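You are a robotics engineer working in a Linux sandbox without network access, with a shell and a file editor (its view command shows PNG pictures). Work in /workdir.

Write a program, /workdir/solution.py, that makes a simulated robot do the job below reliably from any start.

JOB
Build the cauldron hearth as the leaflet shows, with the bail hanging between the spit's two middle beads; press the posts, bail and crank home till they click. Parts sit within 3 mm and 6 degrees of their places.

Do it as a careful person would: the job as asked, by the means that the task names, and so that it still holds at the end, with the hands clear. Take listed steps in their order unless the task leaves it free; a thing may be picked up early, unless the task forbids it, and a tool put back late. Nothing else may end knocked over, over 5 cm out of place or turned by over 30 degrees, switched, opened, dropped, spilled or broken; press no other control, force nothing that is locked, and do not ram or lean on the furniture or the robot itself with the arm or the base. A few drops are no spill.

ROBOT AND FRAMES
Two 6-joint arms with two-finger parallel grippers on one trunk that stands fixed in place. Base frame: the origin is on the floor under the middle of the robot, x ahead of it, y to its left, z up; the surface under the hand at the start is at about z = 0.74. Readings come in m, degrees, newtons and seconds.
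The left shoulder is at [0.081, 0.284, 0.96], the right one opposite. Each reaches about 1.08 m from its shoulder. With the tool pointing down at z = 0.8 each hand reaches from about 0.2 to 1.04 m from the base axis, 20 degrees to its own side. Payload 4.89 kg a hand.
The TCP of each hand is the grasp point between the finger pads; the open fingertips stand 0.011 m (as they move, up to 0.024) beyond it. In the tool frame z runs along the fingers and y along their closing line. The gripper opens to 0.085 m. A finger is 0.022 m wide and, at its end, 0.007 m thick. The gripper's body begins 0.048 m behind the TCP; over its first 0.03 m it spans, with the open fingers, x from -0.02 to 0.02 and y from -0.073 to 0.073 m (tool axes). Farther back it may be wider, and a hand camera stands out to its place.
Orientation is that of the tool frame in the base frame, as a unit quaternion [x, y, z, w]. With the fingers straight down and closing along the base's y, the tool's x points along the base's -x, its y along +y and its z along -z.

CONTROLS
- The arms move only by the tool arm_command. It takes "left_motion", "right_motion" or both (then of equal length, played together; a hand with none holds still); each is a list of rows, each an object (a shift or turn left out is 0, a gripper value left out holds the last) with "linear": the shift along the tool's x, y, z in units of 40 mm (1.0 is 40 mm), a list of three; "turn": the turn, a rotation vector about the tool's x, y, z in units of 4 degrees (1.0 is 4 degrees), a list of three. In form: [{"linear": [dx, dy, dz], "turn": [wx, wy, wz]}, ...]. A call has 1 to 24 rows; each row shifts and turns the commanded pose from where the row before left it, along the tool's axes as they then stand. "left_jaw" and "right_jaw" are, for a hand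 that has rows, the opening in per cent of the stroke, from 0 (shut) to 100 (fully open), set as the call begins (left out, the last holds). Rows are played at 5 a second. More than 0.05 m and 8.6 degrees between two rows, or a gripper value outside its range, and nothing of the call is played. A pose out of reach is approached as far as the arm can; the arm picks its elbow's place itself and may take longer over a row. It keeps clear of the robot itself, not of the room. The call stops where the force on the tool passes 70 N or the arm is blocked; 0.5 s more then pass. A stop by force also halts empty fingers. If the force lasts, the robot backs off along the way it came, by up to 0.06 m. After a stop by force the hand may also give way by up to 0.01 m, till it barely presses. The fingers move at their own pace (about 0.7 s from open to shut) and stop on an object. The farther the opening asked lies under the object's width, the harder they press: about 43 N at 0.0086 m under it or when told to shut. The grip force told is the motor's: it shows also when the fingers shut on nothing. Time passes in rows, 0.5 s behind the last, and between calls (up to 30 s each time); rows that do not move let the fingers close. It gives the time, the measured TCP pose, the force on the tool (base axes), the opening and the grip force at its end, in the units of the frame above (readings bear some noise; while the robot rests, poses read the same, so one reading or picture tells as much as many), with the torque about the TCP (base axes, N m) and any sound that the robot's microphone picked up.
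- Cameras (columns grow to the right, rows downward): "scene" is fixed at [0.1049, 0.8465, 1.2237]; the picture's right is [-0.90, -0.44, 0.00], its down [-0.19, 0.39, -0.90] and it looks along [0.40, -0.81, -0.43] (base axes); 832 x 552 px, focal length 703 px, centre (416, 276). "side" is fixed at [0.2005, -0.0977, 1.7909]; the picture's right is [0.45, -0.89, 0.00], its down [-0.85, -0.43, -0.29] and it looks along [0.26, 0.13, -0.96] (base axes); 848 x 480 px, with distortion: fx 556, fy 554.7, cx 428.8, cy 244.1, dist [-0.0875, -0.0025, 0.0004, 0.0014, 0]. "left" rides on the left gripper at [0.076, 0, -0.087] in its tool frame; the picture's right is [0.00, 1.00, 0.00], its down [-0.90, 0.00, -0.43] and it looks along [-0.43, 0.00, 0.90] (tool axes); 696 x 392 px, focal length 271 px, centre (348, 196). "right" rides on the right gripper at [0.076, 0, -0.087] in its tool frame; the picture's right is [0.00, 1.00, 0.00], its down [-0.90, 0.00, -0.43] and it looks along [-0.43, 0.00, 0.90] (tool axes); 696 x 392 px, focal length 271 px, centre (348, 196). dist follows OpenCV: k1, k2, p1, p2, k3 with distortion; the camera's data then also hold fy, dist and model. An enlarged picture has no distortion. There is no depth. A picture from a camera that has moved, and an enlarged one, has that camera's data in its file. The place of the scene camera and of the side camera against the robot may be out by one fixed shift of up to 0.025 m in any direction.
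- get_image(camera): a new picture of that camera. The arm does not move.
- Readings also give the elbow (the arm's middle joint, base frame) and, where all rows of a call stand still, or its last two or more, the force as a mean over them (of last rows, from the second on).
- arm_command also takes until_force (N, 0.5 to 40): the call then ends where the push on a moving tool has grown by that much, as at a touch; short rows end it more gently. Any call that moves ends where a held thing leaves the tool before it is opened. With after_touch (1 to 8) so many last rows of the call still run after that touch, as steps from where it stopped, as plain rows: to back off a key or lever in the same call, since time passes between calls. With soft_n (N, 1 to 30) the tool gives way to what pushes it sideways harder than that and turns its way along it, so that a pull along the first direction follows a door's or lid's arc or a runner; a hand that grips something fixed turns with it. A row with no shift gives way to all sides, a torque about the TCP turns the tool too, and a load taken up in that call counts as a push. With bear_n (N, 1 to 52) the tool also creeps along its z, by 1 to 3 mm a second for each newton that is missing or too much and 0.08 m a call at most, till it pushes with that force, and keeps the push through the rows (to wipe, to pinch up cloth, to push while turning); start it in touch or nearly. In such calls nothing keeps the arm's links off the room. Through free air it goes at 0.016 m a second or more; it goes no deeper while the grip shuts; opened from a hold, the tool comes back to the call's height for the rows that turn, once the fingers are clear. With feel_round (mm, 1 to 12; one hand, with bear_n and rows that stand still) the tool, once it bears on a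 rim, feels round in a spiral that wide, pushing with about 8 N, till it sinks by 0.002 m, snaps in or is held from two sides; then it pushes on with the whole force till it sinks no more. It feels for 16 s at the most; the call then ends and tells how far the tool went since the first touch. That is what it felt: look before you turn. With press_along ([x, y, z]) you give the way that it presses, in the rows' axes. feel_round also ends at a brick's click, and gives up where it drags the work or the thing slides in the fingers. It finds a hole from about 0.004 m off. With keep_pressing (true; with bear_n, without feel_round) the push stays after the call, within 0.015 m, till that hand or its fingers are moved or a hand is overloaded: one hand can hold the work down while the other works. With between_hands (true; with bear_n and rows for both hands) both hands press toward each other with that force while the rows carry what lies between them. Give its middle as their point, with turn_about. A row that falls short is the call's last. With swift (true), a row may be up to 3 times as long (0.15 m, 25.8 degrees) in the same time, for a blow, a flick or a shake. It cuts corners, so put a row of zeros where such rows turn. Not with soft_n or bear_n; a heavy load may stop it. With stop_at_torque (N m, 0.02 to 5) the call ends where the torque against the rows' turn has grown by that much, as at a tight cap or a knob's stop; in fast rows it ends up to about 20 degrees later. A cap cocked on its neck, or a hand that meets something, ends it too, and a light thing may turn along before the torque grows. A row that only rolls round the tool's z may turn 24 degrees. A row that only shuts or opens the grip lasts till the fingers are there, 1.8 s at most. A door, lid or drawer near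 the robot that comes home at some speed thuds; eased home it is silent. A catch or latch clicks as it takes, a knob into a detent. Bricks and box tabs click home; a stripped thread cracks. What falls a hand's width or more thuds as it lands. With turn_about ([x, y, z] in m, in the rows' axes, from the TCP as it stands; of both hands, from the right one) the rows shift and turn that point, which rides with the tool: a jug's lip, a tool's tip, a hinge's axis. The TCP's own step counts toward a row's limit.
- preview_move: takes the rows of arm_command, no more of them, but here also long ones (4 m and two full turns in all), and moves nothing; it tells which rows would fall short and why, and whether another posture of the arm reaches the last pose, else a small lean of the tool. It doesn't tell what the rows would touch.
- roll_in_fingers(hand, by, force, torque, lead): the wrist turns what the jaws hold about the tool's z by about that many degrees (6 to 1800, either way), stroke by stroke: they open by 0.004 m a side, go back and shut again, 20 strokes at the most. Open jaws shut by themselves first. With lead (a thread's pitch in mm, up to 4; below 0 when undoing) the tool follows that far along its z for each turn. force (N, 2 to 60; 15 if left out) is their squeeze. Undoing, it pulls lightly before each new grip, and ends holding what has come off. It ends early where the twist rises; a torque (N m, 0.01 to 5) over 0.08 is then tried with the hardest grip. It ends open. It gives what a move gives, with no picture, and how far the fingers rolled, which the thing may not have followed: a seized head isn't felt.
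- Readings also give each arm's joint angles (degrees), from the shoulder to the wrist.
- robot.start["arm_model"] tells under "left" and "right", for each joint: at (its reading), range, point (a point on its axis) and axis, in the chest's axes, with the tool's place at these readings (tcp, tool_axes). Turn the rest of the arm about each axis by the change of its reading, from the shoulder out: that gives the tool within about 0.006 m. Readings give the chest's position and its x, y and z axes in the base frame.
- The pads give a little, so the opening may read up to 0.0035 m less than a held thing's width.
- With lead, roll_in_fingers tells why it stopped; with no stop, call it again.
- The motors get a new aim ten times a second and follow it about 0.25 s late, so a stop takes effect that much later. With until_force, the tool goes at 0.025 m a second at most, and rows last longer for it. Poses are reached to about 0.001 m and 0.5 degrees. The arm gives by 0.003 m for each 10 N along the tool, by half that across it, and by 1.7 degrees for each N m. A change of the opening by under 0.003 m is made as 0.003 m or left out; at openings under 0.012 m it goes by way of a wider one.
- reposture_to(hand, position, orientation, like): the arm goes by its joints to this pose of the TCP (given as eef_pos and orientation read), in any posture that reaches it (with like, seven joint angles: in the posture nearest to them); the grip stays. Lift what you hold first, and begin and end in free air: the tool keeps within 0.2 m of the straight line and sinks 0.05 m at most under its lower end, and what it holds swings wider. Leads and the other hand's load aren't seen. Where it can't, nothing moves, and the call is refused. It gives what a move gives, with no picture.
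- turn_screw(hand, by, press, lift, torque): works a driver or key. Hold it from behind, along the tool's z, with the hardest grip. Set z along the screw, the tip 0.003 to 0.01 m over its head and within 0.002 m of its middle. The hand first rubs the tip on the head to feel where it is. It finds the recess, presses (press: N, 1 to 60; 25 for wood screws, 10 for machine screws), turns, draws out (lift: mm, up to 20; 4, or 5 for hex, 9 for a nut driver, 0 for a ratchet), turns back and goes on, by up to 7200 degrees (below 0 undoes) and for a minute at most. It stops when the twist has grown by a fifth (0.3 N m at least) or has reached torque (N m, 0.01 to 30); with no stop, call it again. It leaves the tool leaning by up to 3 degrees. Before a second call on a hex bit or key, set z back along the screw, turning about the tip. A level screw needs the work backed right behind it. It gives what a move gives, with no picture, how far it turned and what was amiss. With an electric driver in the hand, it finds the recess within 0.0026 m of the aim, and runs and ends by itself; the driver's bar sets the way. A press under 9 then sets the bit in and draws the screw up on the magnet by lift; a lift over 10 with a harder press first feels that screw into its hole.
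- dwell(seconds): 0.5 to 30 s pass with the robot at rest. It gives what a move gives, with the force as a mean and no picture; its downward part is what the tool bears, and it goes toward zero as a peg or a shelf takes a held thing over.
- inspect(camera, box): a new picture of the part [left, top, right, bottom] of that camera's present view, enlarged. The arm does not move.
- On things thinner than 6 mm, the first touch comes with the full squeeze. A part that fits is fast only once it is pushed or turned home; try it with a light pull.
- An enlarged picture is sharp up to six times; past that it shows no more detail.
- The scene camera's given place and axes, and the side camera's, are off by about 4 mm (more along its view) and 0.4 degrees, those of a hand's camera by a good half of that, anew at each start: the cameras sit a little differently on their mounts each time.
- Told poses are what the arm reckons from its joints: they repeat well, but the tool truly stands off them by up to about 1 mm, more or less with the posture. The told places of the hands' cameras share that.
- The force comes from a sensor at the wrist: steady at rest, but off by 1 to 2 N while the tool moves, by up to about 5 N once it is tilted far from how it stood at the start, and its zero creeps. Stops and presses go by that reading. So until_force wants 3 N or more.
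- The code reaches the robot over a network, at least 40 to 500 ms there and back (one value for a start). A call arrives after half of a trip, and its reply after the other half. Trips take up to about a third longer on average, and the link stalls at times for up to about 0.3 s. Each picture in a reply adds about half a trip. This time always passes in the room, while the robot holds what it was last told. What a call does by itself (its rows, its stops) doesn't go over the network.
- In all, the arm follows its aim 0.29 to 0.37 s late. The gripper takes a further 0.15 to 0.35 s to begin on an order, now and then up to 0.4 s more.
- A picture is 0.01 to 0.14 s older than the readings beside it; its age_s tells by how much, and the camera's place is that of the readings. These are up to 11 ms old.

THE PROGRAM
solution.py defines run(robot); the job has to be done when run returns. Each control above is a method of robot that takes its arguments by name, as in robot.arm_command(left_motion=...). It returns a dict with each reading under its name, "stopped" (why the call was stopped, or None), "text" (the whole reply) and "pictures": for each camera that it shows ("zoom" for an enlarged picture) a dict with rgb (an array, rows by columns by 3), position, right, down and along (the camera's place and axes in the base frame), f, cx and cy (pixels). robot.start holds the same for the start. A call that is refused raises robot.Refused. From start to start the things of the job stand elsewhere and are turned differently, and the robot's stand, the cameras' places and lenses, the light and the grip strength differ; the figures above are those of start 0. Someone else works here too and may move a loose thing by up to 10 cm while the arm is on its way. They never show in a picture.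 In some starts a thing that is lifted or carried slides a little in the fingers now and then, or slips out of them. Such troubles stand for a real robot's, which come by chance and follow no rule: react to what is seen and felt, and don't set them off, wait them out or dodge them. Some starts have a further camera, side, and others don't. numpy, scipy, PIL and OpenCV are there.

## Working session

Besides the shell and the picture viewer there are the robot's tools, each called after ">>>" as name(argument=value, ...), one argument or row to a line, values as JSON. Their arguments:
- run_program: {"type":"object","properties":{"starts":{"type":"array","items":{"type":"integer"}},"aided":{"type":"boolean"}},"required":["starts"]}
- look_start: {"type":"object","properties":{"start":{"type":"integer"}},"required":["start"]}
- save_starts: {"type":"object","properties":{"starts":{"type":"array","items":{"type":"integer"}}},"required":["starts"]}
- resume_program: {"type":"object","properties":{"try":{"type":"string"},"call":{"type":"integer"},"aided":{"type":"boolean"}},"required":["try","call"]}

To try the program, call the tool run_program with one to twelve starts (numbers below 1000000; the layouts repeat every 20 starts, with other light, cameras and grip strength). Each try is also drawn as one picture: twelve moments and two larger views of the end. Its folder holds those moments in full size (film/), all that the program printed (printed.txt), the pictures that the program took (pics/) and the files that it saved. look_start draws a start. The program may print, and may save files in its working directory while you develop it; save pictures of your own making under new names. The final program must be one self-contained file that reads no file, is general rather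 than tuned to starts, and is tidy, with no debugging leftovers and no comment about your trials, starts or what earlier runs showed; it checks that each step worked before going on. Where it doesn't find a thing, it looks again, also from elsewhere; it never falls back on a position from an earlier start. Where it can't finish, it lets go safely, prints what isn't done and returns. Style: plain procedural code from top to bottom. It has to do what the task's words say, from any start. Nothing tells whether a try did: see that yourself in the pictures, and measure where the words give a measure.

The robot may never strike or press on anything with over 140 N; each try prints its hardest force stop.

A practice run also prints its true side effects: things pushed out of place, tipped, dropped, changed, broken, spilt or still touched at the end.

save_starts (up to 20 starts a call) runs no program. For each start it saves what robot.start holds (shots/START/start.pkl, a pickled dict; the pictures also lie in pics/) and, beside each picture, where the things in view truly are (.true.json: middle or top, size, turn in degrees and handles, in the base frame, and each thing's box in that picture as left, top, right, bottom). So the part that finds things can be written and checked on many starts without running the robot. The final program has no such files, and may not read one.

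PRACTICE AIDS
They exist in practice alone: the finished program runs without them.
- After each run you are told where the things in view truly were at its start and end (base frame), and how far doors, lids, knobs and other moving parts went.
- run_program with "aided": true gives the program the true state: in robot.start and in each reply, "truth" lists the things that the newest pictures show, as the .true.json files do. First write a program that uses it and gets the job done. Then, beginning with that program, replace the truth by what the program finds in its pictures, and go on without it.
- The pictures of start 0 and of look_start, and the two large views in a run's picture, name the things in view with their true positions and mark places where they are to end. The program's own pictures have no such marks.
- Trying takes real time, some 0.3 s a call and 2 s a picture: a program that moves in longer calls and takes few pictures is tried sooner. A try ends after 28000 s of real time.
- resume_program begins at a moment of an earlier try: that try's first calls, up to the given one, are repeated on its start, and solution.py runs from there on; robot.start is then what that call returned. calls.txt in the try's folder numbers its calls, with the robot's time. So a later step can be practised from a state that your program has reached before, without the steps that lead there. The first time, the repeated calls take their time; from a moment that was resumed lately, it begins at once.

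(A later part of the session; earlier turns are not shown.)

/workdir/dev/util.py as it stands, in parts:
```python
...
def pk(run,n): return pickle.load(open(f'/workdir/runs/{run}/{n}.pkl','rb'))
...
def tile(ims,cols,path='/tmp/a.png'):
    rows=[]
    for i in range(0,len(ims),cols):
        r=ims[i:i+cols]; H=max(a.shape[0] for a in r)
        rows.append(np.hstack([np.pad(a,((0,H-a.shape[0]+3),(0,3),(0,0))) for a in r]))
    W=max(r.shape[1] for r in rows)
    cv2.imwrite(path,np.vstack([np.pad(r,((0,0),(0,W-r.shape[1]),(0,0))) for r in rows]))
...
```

```bash
cd /workdir/dev; cat src/30_parts.py src/40_fit.py
```

```text
# ---------------------------------------------------------------- the kit (sizes in mm)

ON_EDGE = turn(X, 90)
PEGS = dict(stone=[36 * bearing(72 * k)[:2] for k in range(5)], broom=[(46, 76)], pumpkin=[(-46, 76), (-46, -76)])
MAT = np.array([270, 400, 6]) * MM


def kind(pieces, colour=None, core=(0,), drawn=(), crease=50, symmetry=0, rests=((Z, 0),), holder=None, gap=2.5):
    """A kind of thing. core: the pieces that have its colour. symmetry: how many turns about z look alike, 0 if all.

    rests: for each way that it can lie, which of its directions is up and how many mm it is held off the ground.
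    holder: what it stands in, when it lies the first way.
    """
    form = shape(pieces, drawn, crease)
    samples = [cloud([pieces[k]], gap) for k in core]
    samples = [p[np.random.default_rng(1).choice(len(p), 48 // len(core))] for p in samples]
    points = cloud(pieces, gap)
    middle = (points.min(0) + points.max(0)) / 2
    return dict(form=form, colour=colour, core=np.concatenate(samples), cloud=points, middle=middle,
                radius=np.linalg.norm(points - middle, axis=1).max(), symmetry=symmetry, rests=rests,
                holder=holder and kind(holder))


def cut_out(half, thickness):
    return placed(plate(mirrored(half), -thickness / 2, thickness / 2), ON_EDGE)


def gear(inner, outer, colour, lean):
    rim = lathe([(inner + 1, 0), (outer, 0), (outer, 2.4), (inner, 2.4), (inner, 0), (inner + 1, 0)])
    hub = lathe([(3, 0), (5.4, 0), (5.4, 9.6), (5, 10), (2.4, 10), (1.9, 9.5), (1.9, 0.5), (2.4, 0), (3, 0)], 24)
    teeth = [(outer + 2) * bearing(a) for a in range(0, 360, 8)]
    entry = kind([rim, hub], colour, (0, 0, 1), crease=35, rests=((Z, 0), (-Z, 0), (turn(Y, lean)[:3, :3] @ -Z, 0)))
    entry['cloud'] = np.r_[entry['cloud'], np.multiply(teeth, MM), (teeth + 2.4 * Z) * MM]
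    return entry


def catalogue():
    peg = lathe([(2.95, 0), (2.95, 6.4), (2.35, 7)], 12)
    bead = [(5.8 * np.cos(a), 5.5 * np.sin(a)) for a in np.radians(np.arange(-67.5, 90, 22.5))]
    dome = [(14 * np.cos(a), 26.2 + 14 * np.sin(a)) for a in np.radians(np.arange(0, 90, 15))]
    lug = lathe([(4.4, 27.6), (4.4, 38.3), (2.2, 38.3), (2.2, 29)], 16)
    flat = ((Z, 0), (Y, 0))
    return {
        'mat': kind([block((-270, 270), (-400, 400), (-6, 0))], 'mat', symmetry=2, gap=40),
        'leaflet': kind([placed(block((-1, 1), (-210, 210), (0, 297)), turn(Y, 29)),
                         placed(plate([(8, 0), (215, 0), (125, 200)], -150, 150), ON_EDGE)], 'white', symmetry=1, gap=10),
        'base': kind([block((-66, 66), (-100, 100), (-16, 0))] + [placed(peg, at(*p)) for p in sum(PEGS.values(), [])],
                     'slate', symmetry=1, gap=3.5,
                     drawn=[ring(18.4, 0), oblong(0, 72, 12.15, 3.15), oblong(0, -72, 12.15, 3.15),
                            oblong(48, -72, 3.15, 9.15)]),
        'light': kind([lathe([(16.8, 0), (18, 1.2), (18, 13.8), (16.8, 15)]),
                       lathe([(2.4, 15), (4, 19), (3.6, 24), (0.2, 33)], 12)], 'ember', crease=35,
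                      rests=((Z, 0), (X, 0), (X - Z, 0))),
        'stone': kind([lathe([(9.7, 0), (10.7, 4.3), (10.6, 10), (8.7, 13.3), (5, 15)], 24)], 'grey', crease=60,
                      rests=((Z, 0), (X, 0), (-Z, 0))),
        'pumpkin': kind([lathe([(10, 0), (12.5, 3.7), (13.8, 9.4), (12.5, 15.4), (8.5, 19.3), (3, 20)], 24),
                         lathe([(2.2, 19), (2.2, 25)], 10)], 'orange', crease=60,
                        rests=((Z, 0), (X, 0), (0.7 * X - Z, 0))),
        'broom': kind([lathe([(10.7, 0), (9.8, 13.8), (6.8, 27.2), (4.5, 33.4)], 24),
                       lathe([(2.33, 33.4), (2.33, 92)], 12)], 'straw', crease=60, rests=((Z, 0), (X + 0.09 * Z, 0))),
        'headstone': kind([cut_out([(9, -9.5), (9, 0), (14, 0)] + dome + [(0, 40.2)], 6)], 'white', symmetry=2,
                          rests=flat, holder=[block((-15.3, 15.3), (-9.3, 9.3), (-9.5, 0))]),
        'post': kind([cut_out([(11, -9.5), (12, -8.5), (12, 0), (18, 0), (18, 5), (8, 22), (7, 120), (12, 144), (7.5, 144),
                               (1.85, 134), (1.85, 131.3), (0.8, 130)], 6)], 'brown', symmetry=2, rests=flat,
                     holder=[block((-24.3, 24.3), (-9.3, 9.3), (-9.5, 14.5))]),
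        'cauldron': kind([lathe([(12, 5), (20.5, 8.7), (27.4, 18.2), (28.95, 26.2), (27, 34.8), (23.4, 42.5), (25.4, 44.5),
                                 (25.4, 46.3), (25, 47), (20.3, 47), (20.3, 10)])]
                         + [placed(lug, at(x, 0)) for x in (-32, 32)]
                         + [placed(lathe([(2, 0), (3, 8)], 10), turn(Z, a) @ at(15.7, 0)) for a in (45, 135, 225, 315)],
                         'slate', (0, 0, 1, 2), crease=40, symmetry=2),
        'plug': kind([lathe([(18, 0), (19.45, 1.5), (19.45, 29.6), (18, 31.1), (7.05, 31.2), (7.05, 42), (5, 48.2)])],
                     'green', crease=35, rests=((Z, 0), (X, 0))),
        'bail': kind([rod((x, 0, 25.5), (0, 0, 62.3), 1.4) for x in (-32, 32)]
                     + [rod((x, 0, 0), (x, 0, 25.5), 1.4) for x in (-32, 32)], 'wire', (0, 1), symmetry=2, rests=flat,
                     holder=[block((x - 7, x + 7), (-7, 7), (0, 14)) for x in (-32, 32)], gap=1.5),
        'spit': kind([placed(lathe(bead, 20), at(0, 0, z)) for z in (-63.3, -7.4, 7.4, 63.3)]
                     + [lathe([(1.65, -84), (1.65, 108)], 16)], 'red', (0, 1, 2, 3), rests=((X, 9.7), (X, 0)),
                     holder=[block((-15.5, 4), (-10, 10), (z - 4, z + 4)) for z in (-35, 35)]),
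        'big gear': gear(13.1, 16.5, 'brass', 30),
        'little gear': gear(8.7, 10.5, 'grey', 47),
        'crank': kind([lathe([(7, 0), (7, 13), (6, 14)]), block((5, 22.7), (-3.25, 3.25), (0.5, 5)),
                       placed(lathe([(3.2, 0.3), (3.2, 18.3), (2.5, 19)], 20), at(20.8, 0))], 'red', (0, 0, 1, 2),
                      crease=35, symmetry=1, gap=1.5,
                      rests=((Y + 0.18 * X, 0), (-Y + 0.18 * X, 0), (Z, 0), (0.3 * X - Z, 0))),
    }


KINDS = catalogue()

# ---------------------------------------------------------------- fitting shapes to pictures

def as_view(picture, correction):
    told = shift(picture['position'])
    axes = np.column_stack([picture['right'], picture['down'], picture['along']])
    told[:3, :3] = Rotation.from_matrix(axes).as_matrix()
    lab = cv2.cvtColor(picture['rgb'].astype(np.float32) / 255, cv2.COLOR_RGB2Lab)
    return dict(pose=told @ correction, told=told, f=picture['f'], rgb=picture['rgb'],
                centre=np.array([picture['cx'], picture['cy']]) - 0.5,
                lab=cv2.GaussianBlur(lab, (0, 0), 0.8) * np.float32([1, 1.5, 1.5]), screens=[])


def project(view, points):
    """Pixels and depths of points of the base frame."""
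    c = apply(inv(view['pose']), points)
    return c[..., :2] / np.maximum(c[..., 2:], 1e-3) * view['f'] + view['centre'], c[..., 2]


def rays(view, pixels):
    flat = (np.asarray(pixels, float) - view['centre']) / view['f']
    return np.concatenate([flat, np.ones_like(flat[..., :1])], -1) @ view['pose'][:3, :3].T


def on_level(view, pixels, z):
    d, eye = rays(view, pixels), view['pose'][:3, 3]
    return eye + d * (z - eye[2]) / d[..., 2:]


def in_picture(view, pixels, margin=3):
    size = np.array(view['rgb'].shape[1::-1])
    return ((pixels > margin) & (pixels < size - 1 - margin)).all(-1)


def sample(image, pixels):
    pixels = pixels.astype(np.float32)
    return cv2.remap(image, pixels[..., 0], pixels[..., 1], cv2.INTER_LINEAR, borderMode=cv2.BORDER_REPLICATE)


def facing(form, T, view):
    eye = apply(inv(T), view['pose'][:3, 3])
    return ((eye - form['points'][form['faces'][:, 0]]) * form['normals']).sum(1) > 0


def hidden(view, points, solids):
    """Which points lie behind one of the solids, given as (shape, pose)."""
    pixels, depth = project(view, points)
    out = np.zeros(len(points), bool)
    for form, T in solids:
        uv, z = project(view, apply(T, form['points']))
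        faces = form['faces'][facing(form, T, view) & (z[form['faces']] > 0.01).all(1)]
        corners = uv[faces]
        low, high = corners.min(1), corners.max(1)
        i, j = np.nonzero((pixels[:, :1] >= low[:, 0]) & (pixels[:, :1] <= high[:, 0])
                          & (pixels[:, 1:] >= low[:, 1]) & (pixels[:, 1:] <= high[:, 1]))
        a, b, c = corners[j].transpose(1, 0, 2)
        shares = np.c_[side_of(b, c, pixels[i]), side_of(c, a, pixels[i]), side_of(a, b, pixels[i])]
        shares /= np.minimum(shares.sum(1, keepdims=True), -1e-12)
        nearness = (shares / z[faces[j]]).sum(1)
        out[i[(shares > 0).all(1) & (nearness * (depth[i] - 0.4 * MM) > 1)]] = True
    return out


def outline(view, form, T, others=(), count=260):
    """Points on the visible edges of a shape: its frame's coordinates and each edge's normal in the picture."""
    front = facing(form, T, view)[form['beside']]
    shown = (front[:, 0] != front[:, 1]) | (form['sharp'] & front.any(1))
    edges = np.r_[form['edges'][shown], form['lines']]
    ends, depth = project(view, apply(T, edges))
    step = ends[:, 1] - ends[:, 0]
    span = np.linalg.norm(step, axis=1) * (depth > 0.02).all(1)
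    total = np.cumsum(span)
    marks = np.arange(0.5, min(total[-1] / 2.5, 20 * count)) * max(2.5, total[-1] / (20 * count))
    k = np.minimum(np.searchsorted(total, marks), len(span) - 1)
    points = edges[k, 1] + (edges[k, 0] - edges[k, 1]) * ((total[k] - marks) / np.maximum(span[k], 1e-9))[:, None]
    keep = np.flatnonzero(in_picture(view, project(view, apply(T, points))[0]))
    keep = keep[::len(keep) // (2 * count) + 1]
    keep = keep[~hidden(view, apply(T, points[keep]), [(form, T)] + list(others) + view['screens'])]
    return points[keep], unit(step[k[keep]] @ [[0, 1], [-1, 0]])


def edge_strength(view, pixels, normals, reach):
    """How sharply the colour changes along each normal, out to reach pixels on both sides."""
    gap = max(0.7, reach / 30)
    offsets = np.arange(-np.ceil(reach / gap) - 2, np.ceil(reach / gap) + 3) * gap
    lines = pixels[:, None] + normals[:, None] * offsets[:, None]
    along = (normals @ [[0, 1], [-1, 0]])[:, None]
    colour = sum(sample(view['lab'], lines + along * s) for s in (-3, -1.5, 0, 1.5, 3)) / 5
    sideways = (sample(view['lab'], lines + along * 1.5) - sample(view['lab'], lines - along * 1.5)) / 3
    across = np.linalg.norm(colour[:, 2:] - colour[:, :-2], axis=2) / (2 * gap)
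    strength = across - 0.5 * np.linalg.norm(sideways[:, 1:-1], axis=2)
    return offsets[1:-1], np.maximum(strength, 0) * in_picture(view, lines[:, 1:-1], 1), across


def edges_near(view, pixels, normals, reach):
    """The four clearest edges along each normal: their offsets in pixels and their clearness from 0 to 1."""
    offsets, strength, across = edge_strength(view, pixels, normals, reach)
    before, here, after = across[:, :-2], across[:, 1:-1], across[:, 2:]
    peaks = np.where((here > before) & (here >= after), strength[:, 1:-1], 0)
    exact = offsets[1:-1] + (offsets[1] - offsets[0]) * (after - before) / np.maximum(
        2 * (2 * here - before - after), 1e-6)
    best = np.argsort(-peaks, axis=1)[:, :4]
    peaks = np.take_along_axis(peaks, best, 1)
    return np.take_along_axis(exact, best, 1) * (peaks > 0), peaks ** 2 / (peaks ** 2 + 1.2 ** 2)


def body(form, T, slack_mm, slack_degrees, axes=np.eye(4)):
    """A shape to be fitted, with how far it may be off along and about the given axes."""
    slack = np.r_[np.ones(3) * slack_mm * MM, np.radians(np.ones(3) * slack_degrees)]
    basis = np.kron(np.eye(2), axes[:3, :3])
    return dict(form=form, pose=T, guess=T, trust=basis @ np.diag(slack ** -2.0) @ basis.T, score=0.0, scores=[])


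def matches(view, item, others, reach):
    """Edges near a body's outline (offsets in m), and how a shift or turn of the body changes the offsets."""
    local, normals = outline(view, item['form'], item['pose'], others)
    if len(local) < 8:
        return None
    points = apply(item['pose'], local)
    pixels, depth = project(view, points)
    offsets, clearness = edges_near(view, pixels, normals, max(3.0, reach * view['f'] / np.median(depth)))
    push = np.c_[normals, -(normals * (pixels - view['centre'])).sum(1) / view['f']] @ view['pose'][:3, :3].T
    return dict(points=points, push=push, offsets=offsets * (depth / view['f'])[:, None], clearness=clearness,
                pixel=np.median(depth) / view['f'])


def lever(match, origin):
    return np.c_[match['push'], np.cross(match['points'] - origin, match['push'])]


def fit(views, bodies, reach=3 * MM, cameras=()):
    """Moves the bodies till their outlines lie on the pictures' edges, and scores each by the share that does.

    cameras: (views, slack in mm, slack in degrees) for views whose common camera may be off too.
    """
    cameras = [(group, body(None, np.eye(4), mm, degrees)) for group, mm, degrees in cameras]
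    unknowns = list(bodies) + [error for _, error in cameras]
    size = 6 * len(unknowns)
    reaches = [reach * 0.6 ** k for k in range(12) if reach * 0.6 ** k > 0.5 * MM] + [0.5 * MM, 0.4 * MM]
    for reach in reaches:
        found = []
        for view in views:
            for n, item in enumerate(bodies):
                match = matches(view, item, [(b['form'], b['pose']) for b in bodies if b is not item], reach)
                if match is None:
                    continue
                J = np.zeros((len(match['points']), size))
                J[:, 6 * n:6 * n + 6] = lever(match, item['pose'][:3, 3])
                for k, (group, _) in enumerate(cameras, len(bodies)):
                    if any(view is member for member in group):
                        J[:, 6 * k:6 * k + 6] = -lever(match, view['pose'][:3, 3]) @ np.kron(
                            np.eye(2), view['pose'][:3, :3])
                found.append((item, match, J))
        step = np.zeros(size)
        for width in reach * np.array([0.6, 0.5, 0.4, 0.35]):
            H, g = np.zeros((size, size)), np.zeros(size)
            for n, item in enumerate(unknowns):
                H[6 * n:6 * n + 6, 6 * n:6 * n + 6] = item['trust']
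                g[6 * n:6 * n + 6] = item['trust'] @ twist_between(item['pose'], item['guess'])
            for _, match, J in found:
                spread = max(width, 0.7 * match['pixel'])
                odds = match['clearness'] * np.exp(-0.5 * ((match['offsets'] - (J @ step)[:, None]) / spread) ** 2)
                odds *= min(1.0, 60 / len(J)) / (odds.sum(1, keepdims=True) + 0.15) / spread ** 2
                H += J.T @ (J * odds.sum(1)[:, None])
                g += J.T @ (odds * match['offsets']).sum(1)
            step = np.linalg.solve(H, g)
        for n, item in enumerate(unknowns):
            item['pose'] = nudged(item['pose'], step[6 * n:6 * n + 6])
            item['doubt'] = np.sqrt(np.diag(np.linalg.inv(H))[6 * n:6 * n + 6])
        for k, (group, _) in enumerate(cameras, len(bodies)):
            for view in group:
                view['pose'] = view['pose'] @ nudged(np.eye(4), step[6 * k:6 * k + 6])
    for item in bodies:
        hits = [(m['clearness'] * (abs(m['offsets'] - (J @ step)[:, None]) < max(0.3 * MM, m['pixel']))).max(1)
                for owner, m, J in found if owner is item]
        item['scores'] = [float(h.mean()) for h in hits]
        item['score'] = float(np.concatenate(hits).mean()) if hits else 0.0
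```

```bash
cd /workdir/dev; cat src/50_arm.py devlog.py util.py t0.py t.py e3.py
```

```text
# ---------------------------------------------------------------- the arms

DOWN = frame([0, 0, 0], -Z, -X)
MOUNT = frame([0.0758, 0, -0.0874], [-0.43, 0, 0.9028], Y)
STROKE = 0.085
JOINTS = [0, 1, 3, 4, 5, 6]
STATE = {}
HANDS = {}


def connect(robot):
    STATE.clear()
    STATE['robot'] = robot
    chest = np.array(robot.start['chest position'])
    for name, side in (('left', 1), ('right', -1)):
        model = robot.start['arm_model'][name]
        axes = np.array(model['tool_axes'])
        HANDS[name] = dict(name=name, side=side, zero=np.array(model['at'])[JOINTS],
                           limits=np.array(model['range'])[JOINTS], pivots=np.array(model['point'])[JOINTS] + chest,
                           axes=unit(np.array(model['axis'])[JOINTS]), correction=np.eye(4), opening=STROKE,
                           zero_pose=frame(model['tcp'] + chest, axes[2], axes[0]), held=None)
    take_readings(robot.start)
    for hand in HANDS.values():
        hand['aim'] = hand['pose']


def other(hand):
    return HANDS['left' if hand['name'] == 'right' else 'right']


def take_readings(reply):
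    for name, hand in HANDS.items():
        hand['pose'] = shift(reply[name + '_eef_pos'])
        hand['pose'][:3, :3] = Rotation.from_quat(reply[name + '_orientation']).as_matrix()
        hand['joints'] = np.array(reply[name + '_joint angles'])[JOINTS]
        hand['force'] = np.array(reply.get(name + '_mean force') or reply[name + '_wrist_force'])
        hand['width'] = reply[name + '_gripper_width']
        hand['squeeze'] = reply[name + '_gripper_force']
    return reply


def forward(hand, joints):
    """The tool's pose at these joint angles, with a point on each joint's axis and those axes."""
    T, pivots, axes = np.eye(4), [], []
    turns = Rotation.from_rotvec(hand['axes'] * np.radians(joints - hand['zero'])[:, None]).as_matrix()
    for R, pivot, axis in zip(turns, hand['pivots'], hand['axes']):
        pivots.append(apply(T, pivot))
        axes.append(T[:3, :3] @ axis)
        link = shift(pivot - R @ pivot)
        link[:3, :3] = R
        T = T @ link
    return T @ hand['zero_pose'], np.array(pivots), np.array(axes)


def joints_for(hand, T):
    """The joint angles that reach T with the elbow up, or None if T is not within easy reach."""
    joints = np.array([0, 15, 110, 125, 90, 0.0])
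    weights = np.array([1, 1, 1, 0.25, 0.25, 0.25])
    for _ in range(40):
        now, pivots, axes = forward(hand, joints)
        error = twist_between(now, T)
        if length(error * weights) < 0.2 * MM:
            break
        spin = axes[5] @ error[3:]
        if abs(spin) > 0.3:
            joints[5] += np.degrees(spin)
            continue
        J = (np.c_[np.cross(axes, now[:3, 3] - pivots), axes] * weights).T
        step = np.degrees(np.linalg.solve(J.T @ J + 1e-5 * np.eye(6), J.T @ (error * weights)))
        joints += step * min(1, 20 / abs(step).max())
    else:
        return None
    joints[5] = (joints[5] + 180) % 360 - 180
    low = np.maximum(hand['limits'][:, 0] + 6, [-120, -60, 20, -60, 18, -180])
    high = np.minimum(hand['limits'][:, 1] - 6, [120, 90, 154, 260, 160, 180])
    return joints if (joints > low).all() and (joints < high).all() else None


def between(A, B, step=0.04, degrees=8.0):
    """Evenly spaced poses from A (left out) to B."""
    twist = twist_between(A, B)
    count = int(np.ceil(max(length(twist[:3]) / step, np.degrees(length(twist[3:])) / degrees, 0.5)))
    return [nudged(A, twist * (k + 1) / count) for k in range(count)]


def rows_for(start, poses):
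    steps = [twist_between(np.eye(4), inv(A) @ B) for A, B in zip([start] + poses, poses)]
    return [dict(linear=(s[:3] / 0.04).tolist(), turn=(np.degrees(s[3:]) / 4).tolist()) for s in steps]


def play(hand, poses, opening=None, **options):
    """Sends the tool through the poses, and keeps track of the pose that the arm is aiming at."""
    name = hand['name']
    if opening is not None:
        hand['opening'] = float(np.clip(opening, 0, STROKE))
        options[name + '_jaw'] = 100 * hand['opening'] / STROKE
    for k in range(0, len(poses), 24):
        options[name + '_motion'] = rows_for(hand['aim'], poses[k:k + 24])
        reply = take_readings(STATE['robot'].arm_command(**options))
        if reply['stopped'] or 'bear_n' in options or 'soft_n' in options:
            hand['aim'] = hand['pose']
            break
        hand['aim'] = poses[k:k + 24][-1]
    return reply


def glide(hand, T, step=0.04, opening=None, **options):
    return play(hand, between(hand['aim'], T, step), opening, **options)


def set_jaw(hand, opening):
    return play(hand, [hand['aim']], opening)


def fingertip(width):
    """How far the fingertips stand beyond the TCP at this opening."""
    return np.sqrt(0.0571 ** 2 - (width / 2 - 0.0055) ** 2) - 0.0326


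def look(hand, points=None, margin=0.006):
    """A picture from the hand's camera, enlarged round the points if any are given."""
    if points is None:
        reply = STATE['robot'].get_image(camera=hand['name'])
        return as_view(reply['pictures'][hand['name']], hand['correction'])
    lens = STATE['robot'].start['pictures'][hand['name']]
    size = np.array(lens['rgb'].shape[1::-1])
    camera = dict(pose=hand['pose'] @ MOUNT @ hand['correction'], f=lens['f'], centre=np.array([lens['cx'], lens['cy']]))
    pixels, depth = project(camera, np.reshape(points, (-1, 3)))
    low, high = pixels.min(0), pixels.max(0)
    half = size * np.clip(((high - low) / 2 + margin * lens['f'] / depth.mean()) / size, 1 / 12, 0.5).max()
    middle = np.clip((low + high) / 2, half, size - half)
    reply = STATE['robot'].inspect(camera=hand['name'], box=[int(round(v)) for v in (*(middle - half), *(middle + half))])
    return as_view(reply['pictures']['zoom'], hand['correction'])

import pickle
np.set_printoptions(precision=4, suppress=True, linewidth=170)
def keep(name, view, **extra):
    pickle.dump(dict(view, lab=None, screens=[], **extra), open(name + '.pkl', 'wb'))
    return view
def tell(tag, hand, reply):
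    known = ('left_', 'right_', 'chest', 'time_s', 'left joints', 'right joints')
    print(tag, hand['pose'][:3, 3], 'F', hand['force'], 'w', hand['width'], hand['squeeze'], '|', ' / '.join(l for l in reply['text'].split('\n') if not l.startswith(known)))
import pickle, glob, os, sys, json
import numpy as np, cv2
np.set_printoptions(precision=4,suppress=True,linewidth=170)
def load_src(g, upto='99'):
    for f in sorted(glob.glob('/workdir/dev/src/*.py')):
        if os.path.basename(f)[:2] <= upto:
            exec(compile(open(f).read(), f, 'exec'), g)
def pk(run,n): return pickle.load(open(f'/workdir/runs/{run}/{n}.pkl','rb'))
def rectify(view, T, xr, yr, px=0.2, grid=5, gamma=0.8):
    """picture of plane z=0 of T; x to the right, y up; ranges in mm"""
    xs=np.arange(xr[0],xr[1],px); ys=np.arange(yr[1],yr[0],-px)
    P=np.stack(list(np.meshgrid(xs,ys))+[np.zeros((len(ys),len(xs)))],-1)*1e-3
    M=np.linalg.inv(view['pose'])@T
    C=P@M[:3,:3].T+M[:3,3]
    uv=(C[...,:2]/C[...,2:]*view['f']+view['centre']).astype(np.float32)
    im=cv2.remap(view['rgb'],uv[...,0],uv[...,1],cv2.INTER_CUBIC)[...,::-1]
    im=(255*(im/255.)**gamma).astype(np.uint8)
    ov=im.copy()
    for x in np.arange(np.ceil(xr[0]/grid)*grid,xr[1],grid):
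        u=int(round((x-xr[0])/px)); cv2.line(ov,(u,0),(u,im.shape[0]),(255,0,0),1)
    for y in np.arange(np.ceil(yr[0]/grid)*grid,yr[1],grid):
        v=int(round((yr[1]-y)/px)); cv2.line(ov,(0,v),(im.shape[1],v),(255,0,0),1)
    im=cv2.addWeighted(im,0.75,ov,0.25,0)
    for x in np.arange(np.ceil(xr[0]/grid/2)*grid*2,xr[1],2*grid):
        cv2.putText(im,f'{x:g}',(int((x-xr[0])/px)+1,im.shape[0]-3),0,0.4,(255,0,0),1)
    for y in np.arange(np.ceil(yr[0]/grid/2)*grid*2,yr[1],2*grid):
        cv2.putText(im,f'{y:g}',(1,int((yr[1]-y)/px)-2),0,0.4,(255,0,0),1)
    return im
def tile(ims,cols,path='/tmp/a.png'):
    rows=[]
    for i in range(0,len(ims),cols):
        r=ims[i:i+cols]; H=max(a.shape[0] for a in r)
        rows.append(np.hstack([np.pad(a,((0,H-a.shape[0]+3),(0,3),(0,0))) for a in r]))
    W=max(r.shape[1] for r in rows)
    cv2.imwrite(path,np.vstack([np.pad(r,((0,0),(0,W-r.shape[1]),(0,0))) for r in rows]))
def overlay(g, view, bodies, scale=1, crop=False):
    im=(255*(view['rgb'][...,::-1]/255.)**0.8).astype(np.uint8)
    im=cv2.resize(im,None,fx=scale,fy=scale,interpolation=cv2.INTER_CUBIC)
    allp=[]
    for k,b in enumerate(bodies):
        loc,n=g['outline'](view,b['form'],b['pose'],[(o['form'],o['pose']) for o in bodies if o is not b],count=500)
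        uv=(g['project'](view,g['apply'](b['pose'],loc))[0]+0.5)*scale-0.5
        if k==0: allp=uv
        for u,v in uv: cv2.circle(im,(int(round(u)),int(round(v))),0 if scale<2 else 1,[(255,0,0),(255,0,255),(0,160,0),(255,255,0)][k%4],-1)
    if crop and len(allp):
        lo=np.maximum(allp.min(0)-25,0).astype(int); hi=(allp.max(0)+25).astype(int)
        im=im[lo[1]:hi[1],lo[0]:hi[0]]
    return im[::-1,::-1].copy()
def refine(g, maker, theta, sets, names=None, free=None, reach=0.6e-3, iters=3, cams=None, prior=1.0):
    """sets: list of (views, body, cameras); optimises theta (mm) jointly with the poses"""
    theta=dict(theta); keys=free or list(theta); t0=dict(theta)
    for it in range(iters):
        form=maker(**theta); E=np.r_[form['edges'],form['lines']]
        dE=[]
        for k in keys:
            f2=maker(**{**theta,k:theta[k]+0.01}); E2=np.r_[f2['edges'],f2['lines']]
            assert E2.shape==E.shape,k
            dE.append((E2-E)/0.01)
        nk=len(keys); Ht=np.eye(nk)/prior**2; gt=np.array([t0[k]-theta[k] for k in keys])/prior**2
        for views,b,cameras in sets:
            b['form']=form; g['fit'](views,[b],reach,cameras)
            size=nk+6+6*len(cameras); H=np.zeros((size,size)); G=np.zeros(size); H[nk:nk+6,nk:nk+6]=b['trust']
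            for c,(grp,mm,dg) in enumerate(cameras): H[nk+6+6*c:nk+12+6*c,nk+6+6*c:nk+12+6*c]=g['body'](None,np.eye(4),mm,dg)['trust']
            for v in views:
                m=g['matches'](v,b,[],reach)
                if m is None: continue
                loc=g['apply'](np.linalg.inv(b['pose']),m['points'])
                d=E[:,1]-E[:,0]; t=np.clip(((loc[:,None]-E[:,0])*d).sum(-1)/np.maximum((d*d).sum(-1),1e-14),0,1)
                j=np.linalg.norm(E[:,0]+t[...,None]*d-loc[:,None],axis=-1).argmin(1); t=t[np.arange(len(j)),j][:,None]
                J=np.zeros((len(j),size))
                for i in range(nk): J[:,i]=(((dE[i][j,0]*(1-t)+dE[i][j,1]*t)@b['pose'][:3,:3].T)*m['push']).sum(1)
                J[:,nk:nk+6]=g['lever'](m,b['pose'][:3,3])
                for c,(grp,_,_) in enumerate(cameras):
                    if any(v is x for x in grp): J[:,nk+6+6*c:nk+12+6*c]=-g['lever'](m,v['pose'][:3,3])@np.kron(np.eye(2),v['pose'][:3,:3])
                sp=max(reach*0.5,m['pixel'])
                o=m['clearness']*np.exp(-0.5*(m['offsets']/sp)**2); o/=(o.sum(1,keepdims=True)+0.15)*sp**2
                H+=J.T@(J*o.sum(1)[:,None]); G+=J.T@(o*m['offsets']).sum(1)
            K=np.linalg.solve(H[nk:,nk:],H[nk:,:nk]).T
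            Ht+=H[:nk,:nk]-K@H[nk:,:nk]; gt+=G[:nk]-K@G[nk:]
        st=np.linalg.solve(Ht,gt)
        for k,s in zip(keys,st): theta[k]+=s
    sd=np.sqrt(np.diag(np.linalg.inv(Ht)))
    print({k:f'{theta[k]:.2f}±{s:.2f}' for k,s in zip(keys,sd)})
    for views,b,cameras in sets:
        b['form']=maker(**theta); g['fit'](views,[b],reach,cameras); print('  score',np.round(b['scores'],2),b['pose'][:3,3])
    return theta
def corr0(g,h):
    t={'right':[1.45,-1.48,4.13,-0.15,-0.17,0.08],'left':[-0.65,0.55,1.95,0.075,0.207,-0.045]}[h]
    return g['nudged'](np.eye(4),np.array(t)/[1e3,1e3,1e3,57.3,57.3,57.3])
def defaults(f):
    import inspect
    return {k:v.default for k,v in inspect.signature(f).parameters.items()}
def vw(run,n):
    v=pk(run,n); v['lab']=cv2.GaussianBlur(cv2.cvtColor(v['rgb'].astype(np.float32)/255,cv2.COLOR_RGB2Lab),(0,0),0.8)*np.float32([1,1.5,1.5]); return v
from util import *
load_src(globals())
G=globals()
UP=turn(X,90)
cR=corr0(G,'right'); cL=corr0(G,'left')
def v4(*n,c=cR): return [as_view(pk('004_start0',k),c) for k in n]
def S(form,V,T,mm=3,dg=3,reach=3e-3):
    B=body(form,T,mm,dg); cams=[([x],0.4,0.1) for x in V[1:]]; fit(V,[B],reach,cams); return (V,B,cams)
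def R2(mk,sets,free=None):
    th=refine(G,mk,defaults(mk),sets,free=free,reach=1.0e-3); return refine(G,mk,th,sets,free=free,reach=0.45e-3)
def pic(sets): 
    out=[]
    for V,B,_ in sets:
        for v in V:
            im=overlay(G,v,[B],crop=True); s=260/max(im.shape[:2]); out.append(cv2.resize(im,None,fx=s,fy=s,interpolation=cv2.INTER_AREA))
    return out
ims=[]
from util import *
import time; t=time.time(); load_src(globals()); print(time.time()-t, {k:len(v['cloud']) for k,v in KINDS.items()})
G=globals()
def truth(s):
    tr=[]
    for c in ('scene','side','left','right'):
        for t in json.load(open(f'/workdir/shots/{s}/pics/000_{c}.true.json'))['things']:
            if not any(t['centre']==u['centre'] for u in tr): tr.append(t)
    return tr
NAMES=[f'{h}{k}' for h in ('left','right') for k in range(6)]
def mat(a=270,b=400): return shape([block((-a,a),(-b,b),(-6,0))])
def leaf(w=210,h=297): return shape([block((-0.5,0.5),(-w,w),(0,h))])
ims=[]
for s in (0,2,4,9):
    b=[t for t in truth(s) if t['name']=='hearth base'][0]; B=shift(*b['centre'][:2],0.762)@turn(Z,b['yaw']+90)
    V=[vw(f'010_start{s}',n) for n in NAMES]
    m=body(mat(),B@at(75,-55,-16),[30,30,0.5],[0.05,0.05,3]); fit(V,[m],30e-3)
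    refine(G,mat,defaults(mat),[(V,m,[])],reach=6e-3,prior=20); print('mat',inv(B)@m['pose'][:,3],heading((inv(B)@m['pose'])[:3,0]))
    l=body(leaf(),B@at(133,0,-14)@turn(Y,29),[20,20,1],[0.1,3,3]); fit(V,[l],12e-3); print('leaf',inv(B)@l['pose'][:,3],angle(l['pose'][:3,2],Z),heading((inv(B)@l['pose'])[:3,0]),l['score'])
    if s in (0,9):
        sc=vw(f'010_start{s}','scene'); lb=body(KINDS['leaflet']['form'],l['pose']@turn(Y,-29),1,1)
        ims+=[overlay(G,sc,[lb,m])[::-1,::-1],overlay(G,V[0],[lb,m])]
tile(ims,2)
def run(robot):
    connect(robot)
    for name, hand in HANDS.items():
        s = hand['side']
        glide(hand, shift(0, 0, 1.12 - hand['aim'][2, 3]) @ hand['aim'])
        glide(hand, shift(0.62, s * 0.56, 1.12) @ DOWN)
    for name, hand in HANDS.items():
        s = hand['side']
        for k, (x, y) in enumerate(((0.68, 0.36), (0.51, 0.36), (0.34, 0.36), (0.34, 0.12), (0.51, 0.12), (0.68, 0.12))):
            T = shift(x, s * y, 1.12) @ DOWN
            r = play(hand, between(hand['aim'], T) + [T, T])
            if length(twist_between(T, hand['pose'])[:3]) > 0.001: tell('off', hand, r)
            keep(f'{name}{k}', as_view(robot.inspect(camera=name, box=[130, 0, 566, 245])['pictures']['zoom'], np.eye(4)), tool=hand['pose'], width=hand['width'])
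        keep(f'{name}_fingers', look(hand, apply(hand['pose'], [[0, 0.05, 0], [0, -0.05, 0], [0, 0, -0.02]])), tool=hand['pose'], width=hand['width'])
        glide(hand, shift(0.62, s * 0.56, 1.12) @ DOWN)
    keep('scene', as_view(robot.get_image(camera='scene')['pictures']['scene'], np.eye(4)))
```

```bash
cd /workdir; ls; ls runs runs/010_start0 runs/004_start0 runs/005_start0 runs/008_start0 runs/009_start0 | head -220; cat dev/e2.py; cat shots/0/pics/000_scene.true.json | head -c 3500
```

```text
dev
pics
runs
shots
solution.py
start0
runs:
002_start0
003_start0
004_start0
005_start0
006_start0
006_start1
006_start2
007_start1
008_start0
009_start0
010_start0
010_start1
010_start2
010_start3
010_start4
010_start5
010_start6
010_start7
010_start8
010_start9

runs/004_start0:
bail_side.pkl
bail_top.pkl
base_top.pkl
base_z0.pkl
base_z1.pkl
base_z2.pkl
base_z3.pkl
base_z4.pkl
big_side.pkl
big_top.pkl
broom.pkl
calls.txt
caul_front.pkl
caul_side.pkl
caul_top.pkl
crank_a.pkl
crank_b.pkl
crank_top.pkl
film
film.png
fire.pkl
head.pkl
head_side.pkl
head_top.pkl
little_side.pkl
little_top.pkl
pics
plug_side.pkl
plug_top.pkl
post_front.pkl
post_side.pkl
post_side_bot.pkl
post_side_top.pkl
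printed.txt
pumpkin.pkl
pumpkin_top.pkl
solution.py
spit_side.pkl
spit_top.pkl
stone.pkl
stone_top.pkl

runs/005_start0:
cal_left0.pkl
cal_left0w.pkl
cal_left1.pkl
cal_left1w.pkl
cal_left2.pkl
cal_left2w.pkl
cal_left3.pkl
cal_left3w.pkl
cal_right0.pkl
cal_right0w.pkl
cal_right1.pkl
cal_right1w.pkl
cal_right2.pkl
cal_right2w.pkl
cal_right3.pkl
cal_right3w.pkl
calls.txt
film
film.png
fing_left0.0.pkl
fing_left0.03.pkl
fing_left0.03w.pkl
fing_left0.0w.pkl
fing_right0.0.pkl
fing_right0.03.pkl
fing_right0.03w.pkl
fing_right0.0w.pkl
grip_front0.pkl
grip_front0z.pkl
grip_front30.pkl
grip_front30z.pkl
grip_front85.pkl
grip_side.pkl
pics
post_face.pkl
post_face_bot.pkl
post_face_top.pkl
printed.txt
solution.py

runs/008_start0:
bail_0.pkl
bail_1.pkl
bail_own.pkl
big_0.pkl
big_own.pkl
broom_0.pkl
broom_own.pkl
calls.txt
crank_0.pkl
crank_1.pkl
crank_own.pkl
film
film.png
fire_0.pkl
fire_own.pkl
head_0.pkl
head_1.pkl
head_own.pkl
little_0.pkl
little_own.pkl
pics
plug_0.pkl
plug_own.pkl
post_0.pkl
post_1.pkl
post_own.pkl
printed.txt
pumpkin_0.pkl
pumpkin_own.pkl
solution.py
stone_0.pkl
stone_own.pkl

runs/009_start0:
big_0.pkl
big_1.pkl
big_own.pkl
big_scene.pkl
broom_0.pkl
broom_own.pkl
broom_scene.pkl
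calls.txt
film
film.png
fire_0.pkl
fire_own.pkl
fire_scene.pkl
head_0.pkl
head_1.pkl
head_own.pkl
head_scene.pkl
little_0.pkl
little_own.pkl
little_scene.pkl
pics
post_0.pkl
post_1.pkl
post_own.pkl
post_scene.pkl
printed.txt
pumpkin_0.pkl
pumpkin_own.pkl
pumpkin_scene.pkl
solution.py
stone_0.pkl
stone_own.pkl
stone_scene.pkl

runs/010_start0:
calls.txt
film
film.png
left0.pkl
left1.pkl
left2.pkl
left3.pkl
left4.pkl
left5.pkl
left_fingers.pkl
pics
printed.txt
right0.pkl
right1.pkl
right2.pkl
right3.pkl
right4.pkl
right5.pkl
right_fingers.pkl
scene.pkl
solution.py
def run(robot):
    connect(robot)
    L, R = HANDS['left'], HANDS['right']
    k = [1e3,1e3,1e3,57.3,57.3,57.3]
    R['correction'] = nudged(np.eye(4), np.array([1.45,-1.48,4.13,-0.15,-0.17,0.08])/k)
    L['correction'] = nudged(np.eye(4), np.array([-0.65,0.55,1.95,0.075,0.207,-0.045])/k)
    up = lambda T, z: shift(0, 0, z - T[2, 3]) @ T
    def go(h, T, step=0.04, **kw):
        r = glide(h, T, step, **kw)
        e = twist_between(h['aim'], h['pose'])
        if length(e[:3]) > 0.002:
            tell('SHORT %s' % e, h, r); h['aim'] = h['pose']
        return r
    def scene(name, p, half):
        lens = robot.start['pictures']['scene']
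        v = as_view(lens, np.eye(4)); px, d = project(v, p)
        w = max(832 / 12, half * lens['f'] / d * 1.5); box = [px[0] - w, px[1] - w * 552 / 832, px[0] + w, px[1] + w * 552 / 832]
        keep(name, as_view(robot.inspect(camera='scene', box=[int(round(b)) for b in box])['pictures']['zoom'], np.eye(4)))
    def show(name, h, G, w, low, half=0.02, yaws=(0, -75), lean=0, tilt=0):
        o = other(h)
        go(h, up(h['aim'], 1.0)); go(h, up(G, 1.0), opening=w + 0.012)
        go(h, shift(0, 0, 0.03) @ G); go(h, G, 0.015)
        tell(name + ' grip', h, set_jaw(h, 0))
        go(h, shift(0, 0, 0.03) @ G, 0.01)
        scene(name + '_scene', apply(h['pose'], [0, 0, fingertip(w) + low - half * 0.4]), half)
        go(h, up(G, 1.0))
        P = shift(0.43, 0.0, 0.94 + low + lean) @ turn(X, -tilt * h['side'])
        go(h, up(P @ turn(Z, yaws[0] * h['side']) @ DOWN, 1.03))
        for j, y in enumerate(yaws):
            go(h, P @ turn(Z, y * h['side']) @ DOWN); set_jaw(h, None)
            tip = apply(h['pose'], [0, 0, fingertip(w) + low - half * 0.4])
            if j == 0: keep(name + '_own', look(h, tip, half), tool=h['pose'], width=h['width'])
            keep(f'{name}_{j}', look(o, tip, half), tool=h['pose'], width=h['width'])
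        go(h, up(h['aim'], 1.03)); go(h, up(G, 1.0)); go(h, shift(0, 0, 0.03) @ G)
        tell(' back', h, go(h, G, 0.005, until_force=6)); set_jaw(h, h['width'] + 0.012); go(h, up(G, 1.0))
    def top(x, y, tipz, yaw, w, tilt=np.eye(4)):
        return shift(x, y, tipz) @ tilt @ turn(Z, yaw) @ DOWN @ shift(0, 0, -fingertip(w))
    def gear(x, y, z, tilt):
        return shift(x, y, z) @ turn(Y, -tilt) @ shift(0, 0, -0.002) @ turn(Y, 34) @ DOWN @ shift(0.011, 0, -fingertip(0.011))
    T = shift(0.43, 0.22, 0.90) @ turn(Z, -90) @ turn(Y, -75) @ DOWN @ inv(shift(MOUNT[:3, 3]))
    go(L, shift(0.42, 0.3, 1.05) @ DOWN); go(L, shift(0, 0, 0.1) @ T); go(L, T)
    show('post', R, top(0.5635, -0.11, 0.872, 2, 0.006), 0.006, 0.125, yaws=(0, -90), lean=-0.02)
    show('big', R, gear(0.296, -0.2253, 0.750, 14), 0.011, 0.005, half=0.02, lean=0.02, yaws=(-90, 90), tilt=20)
    show('little', R, gear(0.2995, -0.31, 0.749, 21), 0.011, 0.005, half=0.016, lean=0.02, yaws=(-90,), tilt=20)
    go(R, shift(0.45, -0.3, 1.05) @ DOWN)
    go(L, shift(0, 0, 0.1) @ L['aim']); go(L, shift(0.42, 0.3, 1.05) @ DOWN)
    T = shift(0.43, -0.22, 0.90) @ turn(Z, 90) @ turn(Y, -75) @ DOWN @ inv(shift(MOUNT[:3, 3]))
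    go(R, shift(0, 0, 0.1) @ T); go(R, T)
    show('head', L, top(0.55, 0.33, 0.772, -88, 0.006), 0.006, 0.026, half=0.025, yaws=(0, -90))
    show('broom', L, top(0.552, 0.265, 0.81, 0, 0.0045), 0.0045, 0.064, half=0.02, lean=0.0, yaws=(0,), tilt=20)
    show('stone', L, top(0.366, 0.327, 0.7495, 0, 0.022), 0.022, 0.003, half=0.012, lean=0.03, yaws=(-90,), tilt=30)
    show('pumpkin', L, top(0.308, 0.388, 0.7525, 0, 0.028, turn(Y, 15)), 0.028, 0.003, half=0.016, lean=0.03, yaws=(-90,), tilt=30)
    show('fire', L, top(0.488, 0.3995, 0.7515, 90, 0.036, turn(X, -22)), 0.036, 0.005, half=0.022, lean=0.03, yaws=(-90,), tilt=20)
{"time_s": 0.0, "things": [{"name": "hearth base", "centre": [0.484, 0.038, 0.757], "size": [0.2, 0.132, 0.023], "yaw": -88.0, "tilt": 0, "foot_top_z": [0.746, 0.769], "box": [356, 256, 499, 342]}, {"name": "fire light", "centre": [0.488, 0.402, 0.762], "size": [0.036, 0.036, 0.033], "yaw": 132.0, "tilt": 22, "foot_top_z": [0.737, 0.787], "box": [253, 421, 292, 460]}, {"name": "hearth stone", "centre": [0.292, 0.185, 0.753], "size": [0.022, 0.022, 0.015], "yaw": -89.0, "tilt": 0, "foot_top_z": [0.746, 0.761], "box": [518, 373, 538, 392]}, {"name": "hearth stone", "centre": [0.366, 0.327, 0.753], "size": [0.022, 0.022, 0.015], "yaw": 49.0, "tilt": 0, "foot_top_z": [0.746, 0.761], "box": [403, 424, 425, 446]}, {"name": "hearth stone", "centre": [0.307, 0.343, 0.753], "size": [0.022, 0.022, 0.015], "yaw": -4.0, "tilt": 0, "foot_top_z": [0.746, 0.761], "box": [449, 451, 472, 474]}, {"name": "hearth stone", "centre": [0.435, 0.346, 0.753], "size": [0.022, 0.022, 0.015], "yaw": 168.0, "tilt": 0, "foot_top_z": [0.746, 0.761], "box": [335, 416, 357, 438]}, {"name": "hearth stone", "centre": [0.381, 0.215, 0.753], "size": [0.022, 0.022, 0.015], "yaw": -162.0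, "tilt": 0, "foot_top_z": [0.746, 0.761], "box": [437, 367, 456, 386]}, {"name": "small pumpkin", "centre": [0.308, 0.388, 0.758], "size": [0.028, 0.028, 0.025], "yaw": -127.0, "tilt": 0, "foot_top_z": [0.746, 0.771], "box": [425, 473, 455, 504]}, {"name": "small pumpkin", "centre": [0.281, 0.233, 0.756], "size": [0.028, 0.028, 0.025], "yaw": 43.0, "tilt": 22, "foot_top_z": [0.738, 0.775], "box": [510, 394, 536, 420]}, {"name": "toy broom", "centre": [0.552, 0.265, 0.792], "size": [0.021, 0.021, 0.092], "yaw": -88.0, "tilt": 0, "foot_top_z": [0.746, 0.838], "box": [288, 297, 307, 371]}, {"name": "headstone", "centre": [0.55, 0.33, 0.771], "size": [0.028, 0.006, 0.05], "yaw": -88.0, "tilt": 0, "foot_top_z": [0.746, 0.795], "box": [253, 354, 274, 394]}, {"name": "lugged cauldron", "centre": [0.459, -0.138, 0.769], "size": [0.073, 0.058, 0.047], "yaw": 2.0, "tilt": 0, "foot_top_z": [0.746, 0.793], "box": [471, 225, 516, 262]}, {"name": "potion plug", "centre": [0.545, -0.297, 0.77], "size": [0.039, 0.039, 0.048], "yaw": 156.0, "tilt": 0, "foot_top_z": [0.746, 0.794], "box": [469, 193, 491, 222]}, {"name": "beaded spit", "centre": [0.349, 0.022, 0.762], "size": [0.012, 0.012, 0.192], "yaw": -178.0, "tilt": 90, "foot_top_z": [0.756, 0.767], "box": [503, 277, 547, 339]}, {"name": "big spit gear", "centre": [0.296, -0.225, 0.75], "size": [0.037, 0.036, 0.01], "yaw": -141.0, "tilt": 14, "foot_top_z": [0.738, 0.761], "box": [595, 250, 618, 264]}, {"name": "little spit gear", "centre": [0.3, -0.31, 0.749], "size": [0.025, 0.024, 0.01], "yaw": -63.0, "tilt": 21, "foot_top_z": [0.739, 0.76], "box": [608, 233, 622, 244]}]}
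```

View /workdir/start0/pics/000_scene.png

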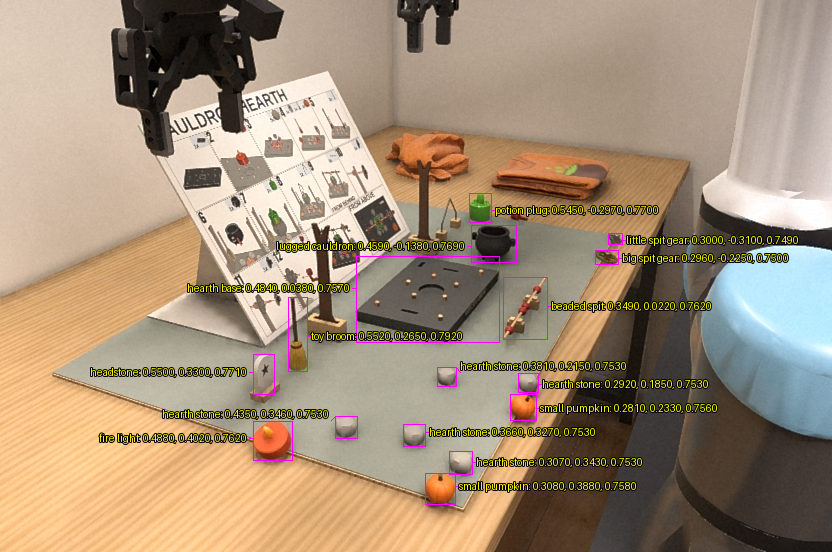

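```bash
cd /workdir; ls runs/002_start0 runs/003_start0 runs/002_start0/pics runs/003_start0/pics pics runs/006_start0 runs/007_start1| head -120; cat runs/003_start0/solution.py | tail -40
```

```text
pics:

runs/002_start0:
calls.txt
film
film.png
leaf.pkl
leaf0.pkl
leaf1.pkl
leaf2.pkl
leaf3.pkl
leaf4.pkl
leaf5.pkl
leaf6.pkl
leaf7.pkl
leaf8.pkl
pics
printed.txt
solution.py

runs/002_start0/pics:
000_left.json
000_left.png
000_right.json
000_right.png
000_scene.json
000_scene.png
000_side.json
000_side.png
002_right.json
002_right.png
003_zoom.json
003_zoom.png
004_zoom.json
004_zoom.png
005_zoom.json
005_zoom.png
006_zoom.json
006_zoom.png
007_zoom.json
007_zoom.png
008_zoom.json
008_zoom.png
009_zoom.json
009_zoom.png
010_zoom.json
010_zoom.png
011_zoom.json
011_zoom.png

runs/003_start0:
calls.txt
film
film.png
leaf0.pkl
leaf1.pkl
leaf10.pkl
leaf11.pkl
leaf12.pkl
leaf13.pkl
leaf2.pkl
leaf3.pkl
leaf4.pkl
leaf5.pkl
leaf6.pkl
leaf7.pkl
leaf8.pkl
leaf9.pkl
leafw0.pkl
leafw10.pkl
leafw5.pkl
pics
printed.txt
solution.py

runs/003_start0/pics:
000_left.json
000_left.png
000_right.json
000_right.png
000_scene.json
000_scene.png
000_side.json
000_side.png
002_right.json
002_right.png
003_zoom.json
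003_zoom.png
004_zoom.json
004_zoom.png
005_zoom.json
005_zoom.png
006_zoom.json
006_zoom.png
007_zoom.json
007_zoom.png
009_right.json
009_right.png
010_zoom.json
010_zoom.png
011_zoom.json
011_zoom.png
012_zoom.json
012_zoom.png
013_zoom.json
013_zoom.png
014_zoom.json
014_zoom.png
017_right.json
017_right.png
018_zoom.json
018_zoom.png
019_zoom.json
019_zoom.png
020_zoom.json
020_zoom.png
021_zoom.json
021_zoom.png

runs/006_start0:
def move(h, p, R=None, jaw=None, step=0.04, **kw):
    p0, R0 = pose(h)
    rows = rows_to(p0, R0, np.asarray(p, float), R0 if R is None else R, step)
    for i in range(0, len(rows), 24):
        r = cmd(h, rows[i:i + 24], jaw, **kw)
        if r['stopped']: break
    return r
def cam_to(h, c, R, **kw):
    return move(h, np.asarray(c) - R @ CAM_AT, R, **kw)
def save(name, pic):
    pickle.dump(pic, open(name + '.pkl', 'wb'))
def snap(h, name):
    r = S['robot'].get_image(camera=h)
    pic = dict(r['pictures'][h]); pic['tcp'] = pose(h) if h in ('left', 'right') else None; pic['truth'] = r.get('truth')
    save(name, pic); return pic
def zoom(h, box, name):
    r = S['robot'].inspect(camera=h, box=[int(b) for b in box])
    pic = dict(r['pictures']['zoom']); pic['tcp'] = pose(h) if h in ('left', 'right') else None; pic['truth'] = r.get('truth')
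    save(name, pic); return pic
def project(pic, P):
    d = np.asarray(P, float) - pic['position']
    z = d @ pic['along']
    return np.stack([pic['cx'] + pic['f'] * (d @ pic['right']) / z, pic['cy'] + pic['f'] * (d @ pic['down']) / z], -1)
def ray(pic, uv):
    uv = np.asarray(uv, float)
    return pic['along'] + ((uv[..., :1] - pic['cx']) * pic['right'] + (uv[..., 1:] - pic['cy']) * pic['down']) / pic['f']
def on_z(pic, uv, z):
    d = ray(pic, uv)
    return pic['position'] + d * ((z - pic['position'][2]) / d[..., 2:])
def run(robot):
    begin(robot)
    O=np.array([0.617,0.038,0.749]); U=np.array([0.035,-1,0]); U/=np.linalg.norm(U); V=np.array([0.145,0.005,0.265]); V/=np.linalg.norm(V); N=np.cross(U,V)
    R = Ry(-29.5) @ DOWN
    k=0
    for v in (0.225,0.135,0.045):
        cam_to('right', O+V*max(v+0.05,0.16)+N*0.23, R)
        pic=snap('right', f'leafw{k}')
        for u in (-0.16,-0.08,0,0.08,0.16) if v>0.1 else (-0.16,-0.08,0.02,0.14):
            c=project(pic,O+V*v+U*u)
            z = zoom('right', [max(0,c[0]-103), max(0,c[1]-58), c[0]+103, c[1]+58], f'leaf{k}'); k += 1
```

```bash
cd /workdir/dev; python3 -c "
from util import *
ims=[pk('003_start0',f'leaf{k}')['rgb'][...,::-1] for k in (10,11,12,13)]
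print(ims[0].shape)
tile(ims,2)
"
```

```text
(392, 696, 3)
```

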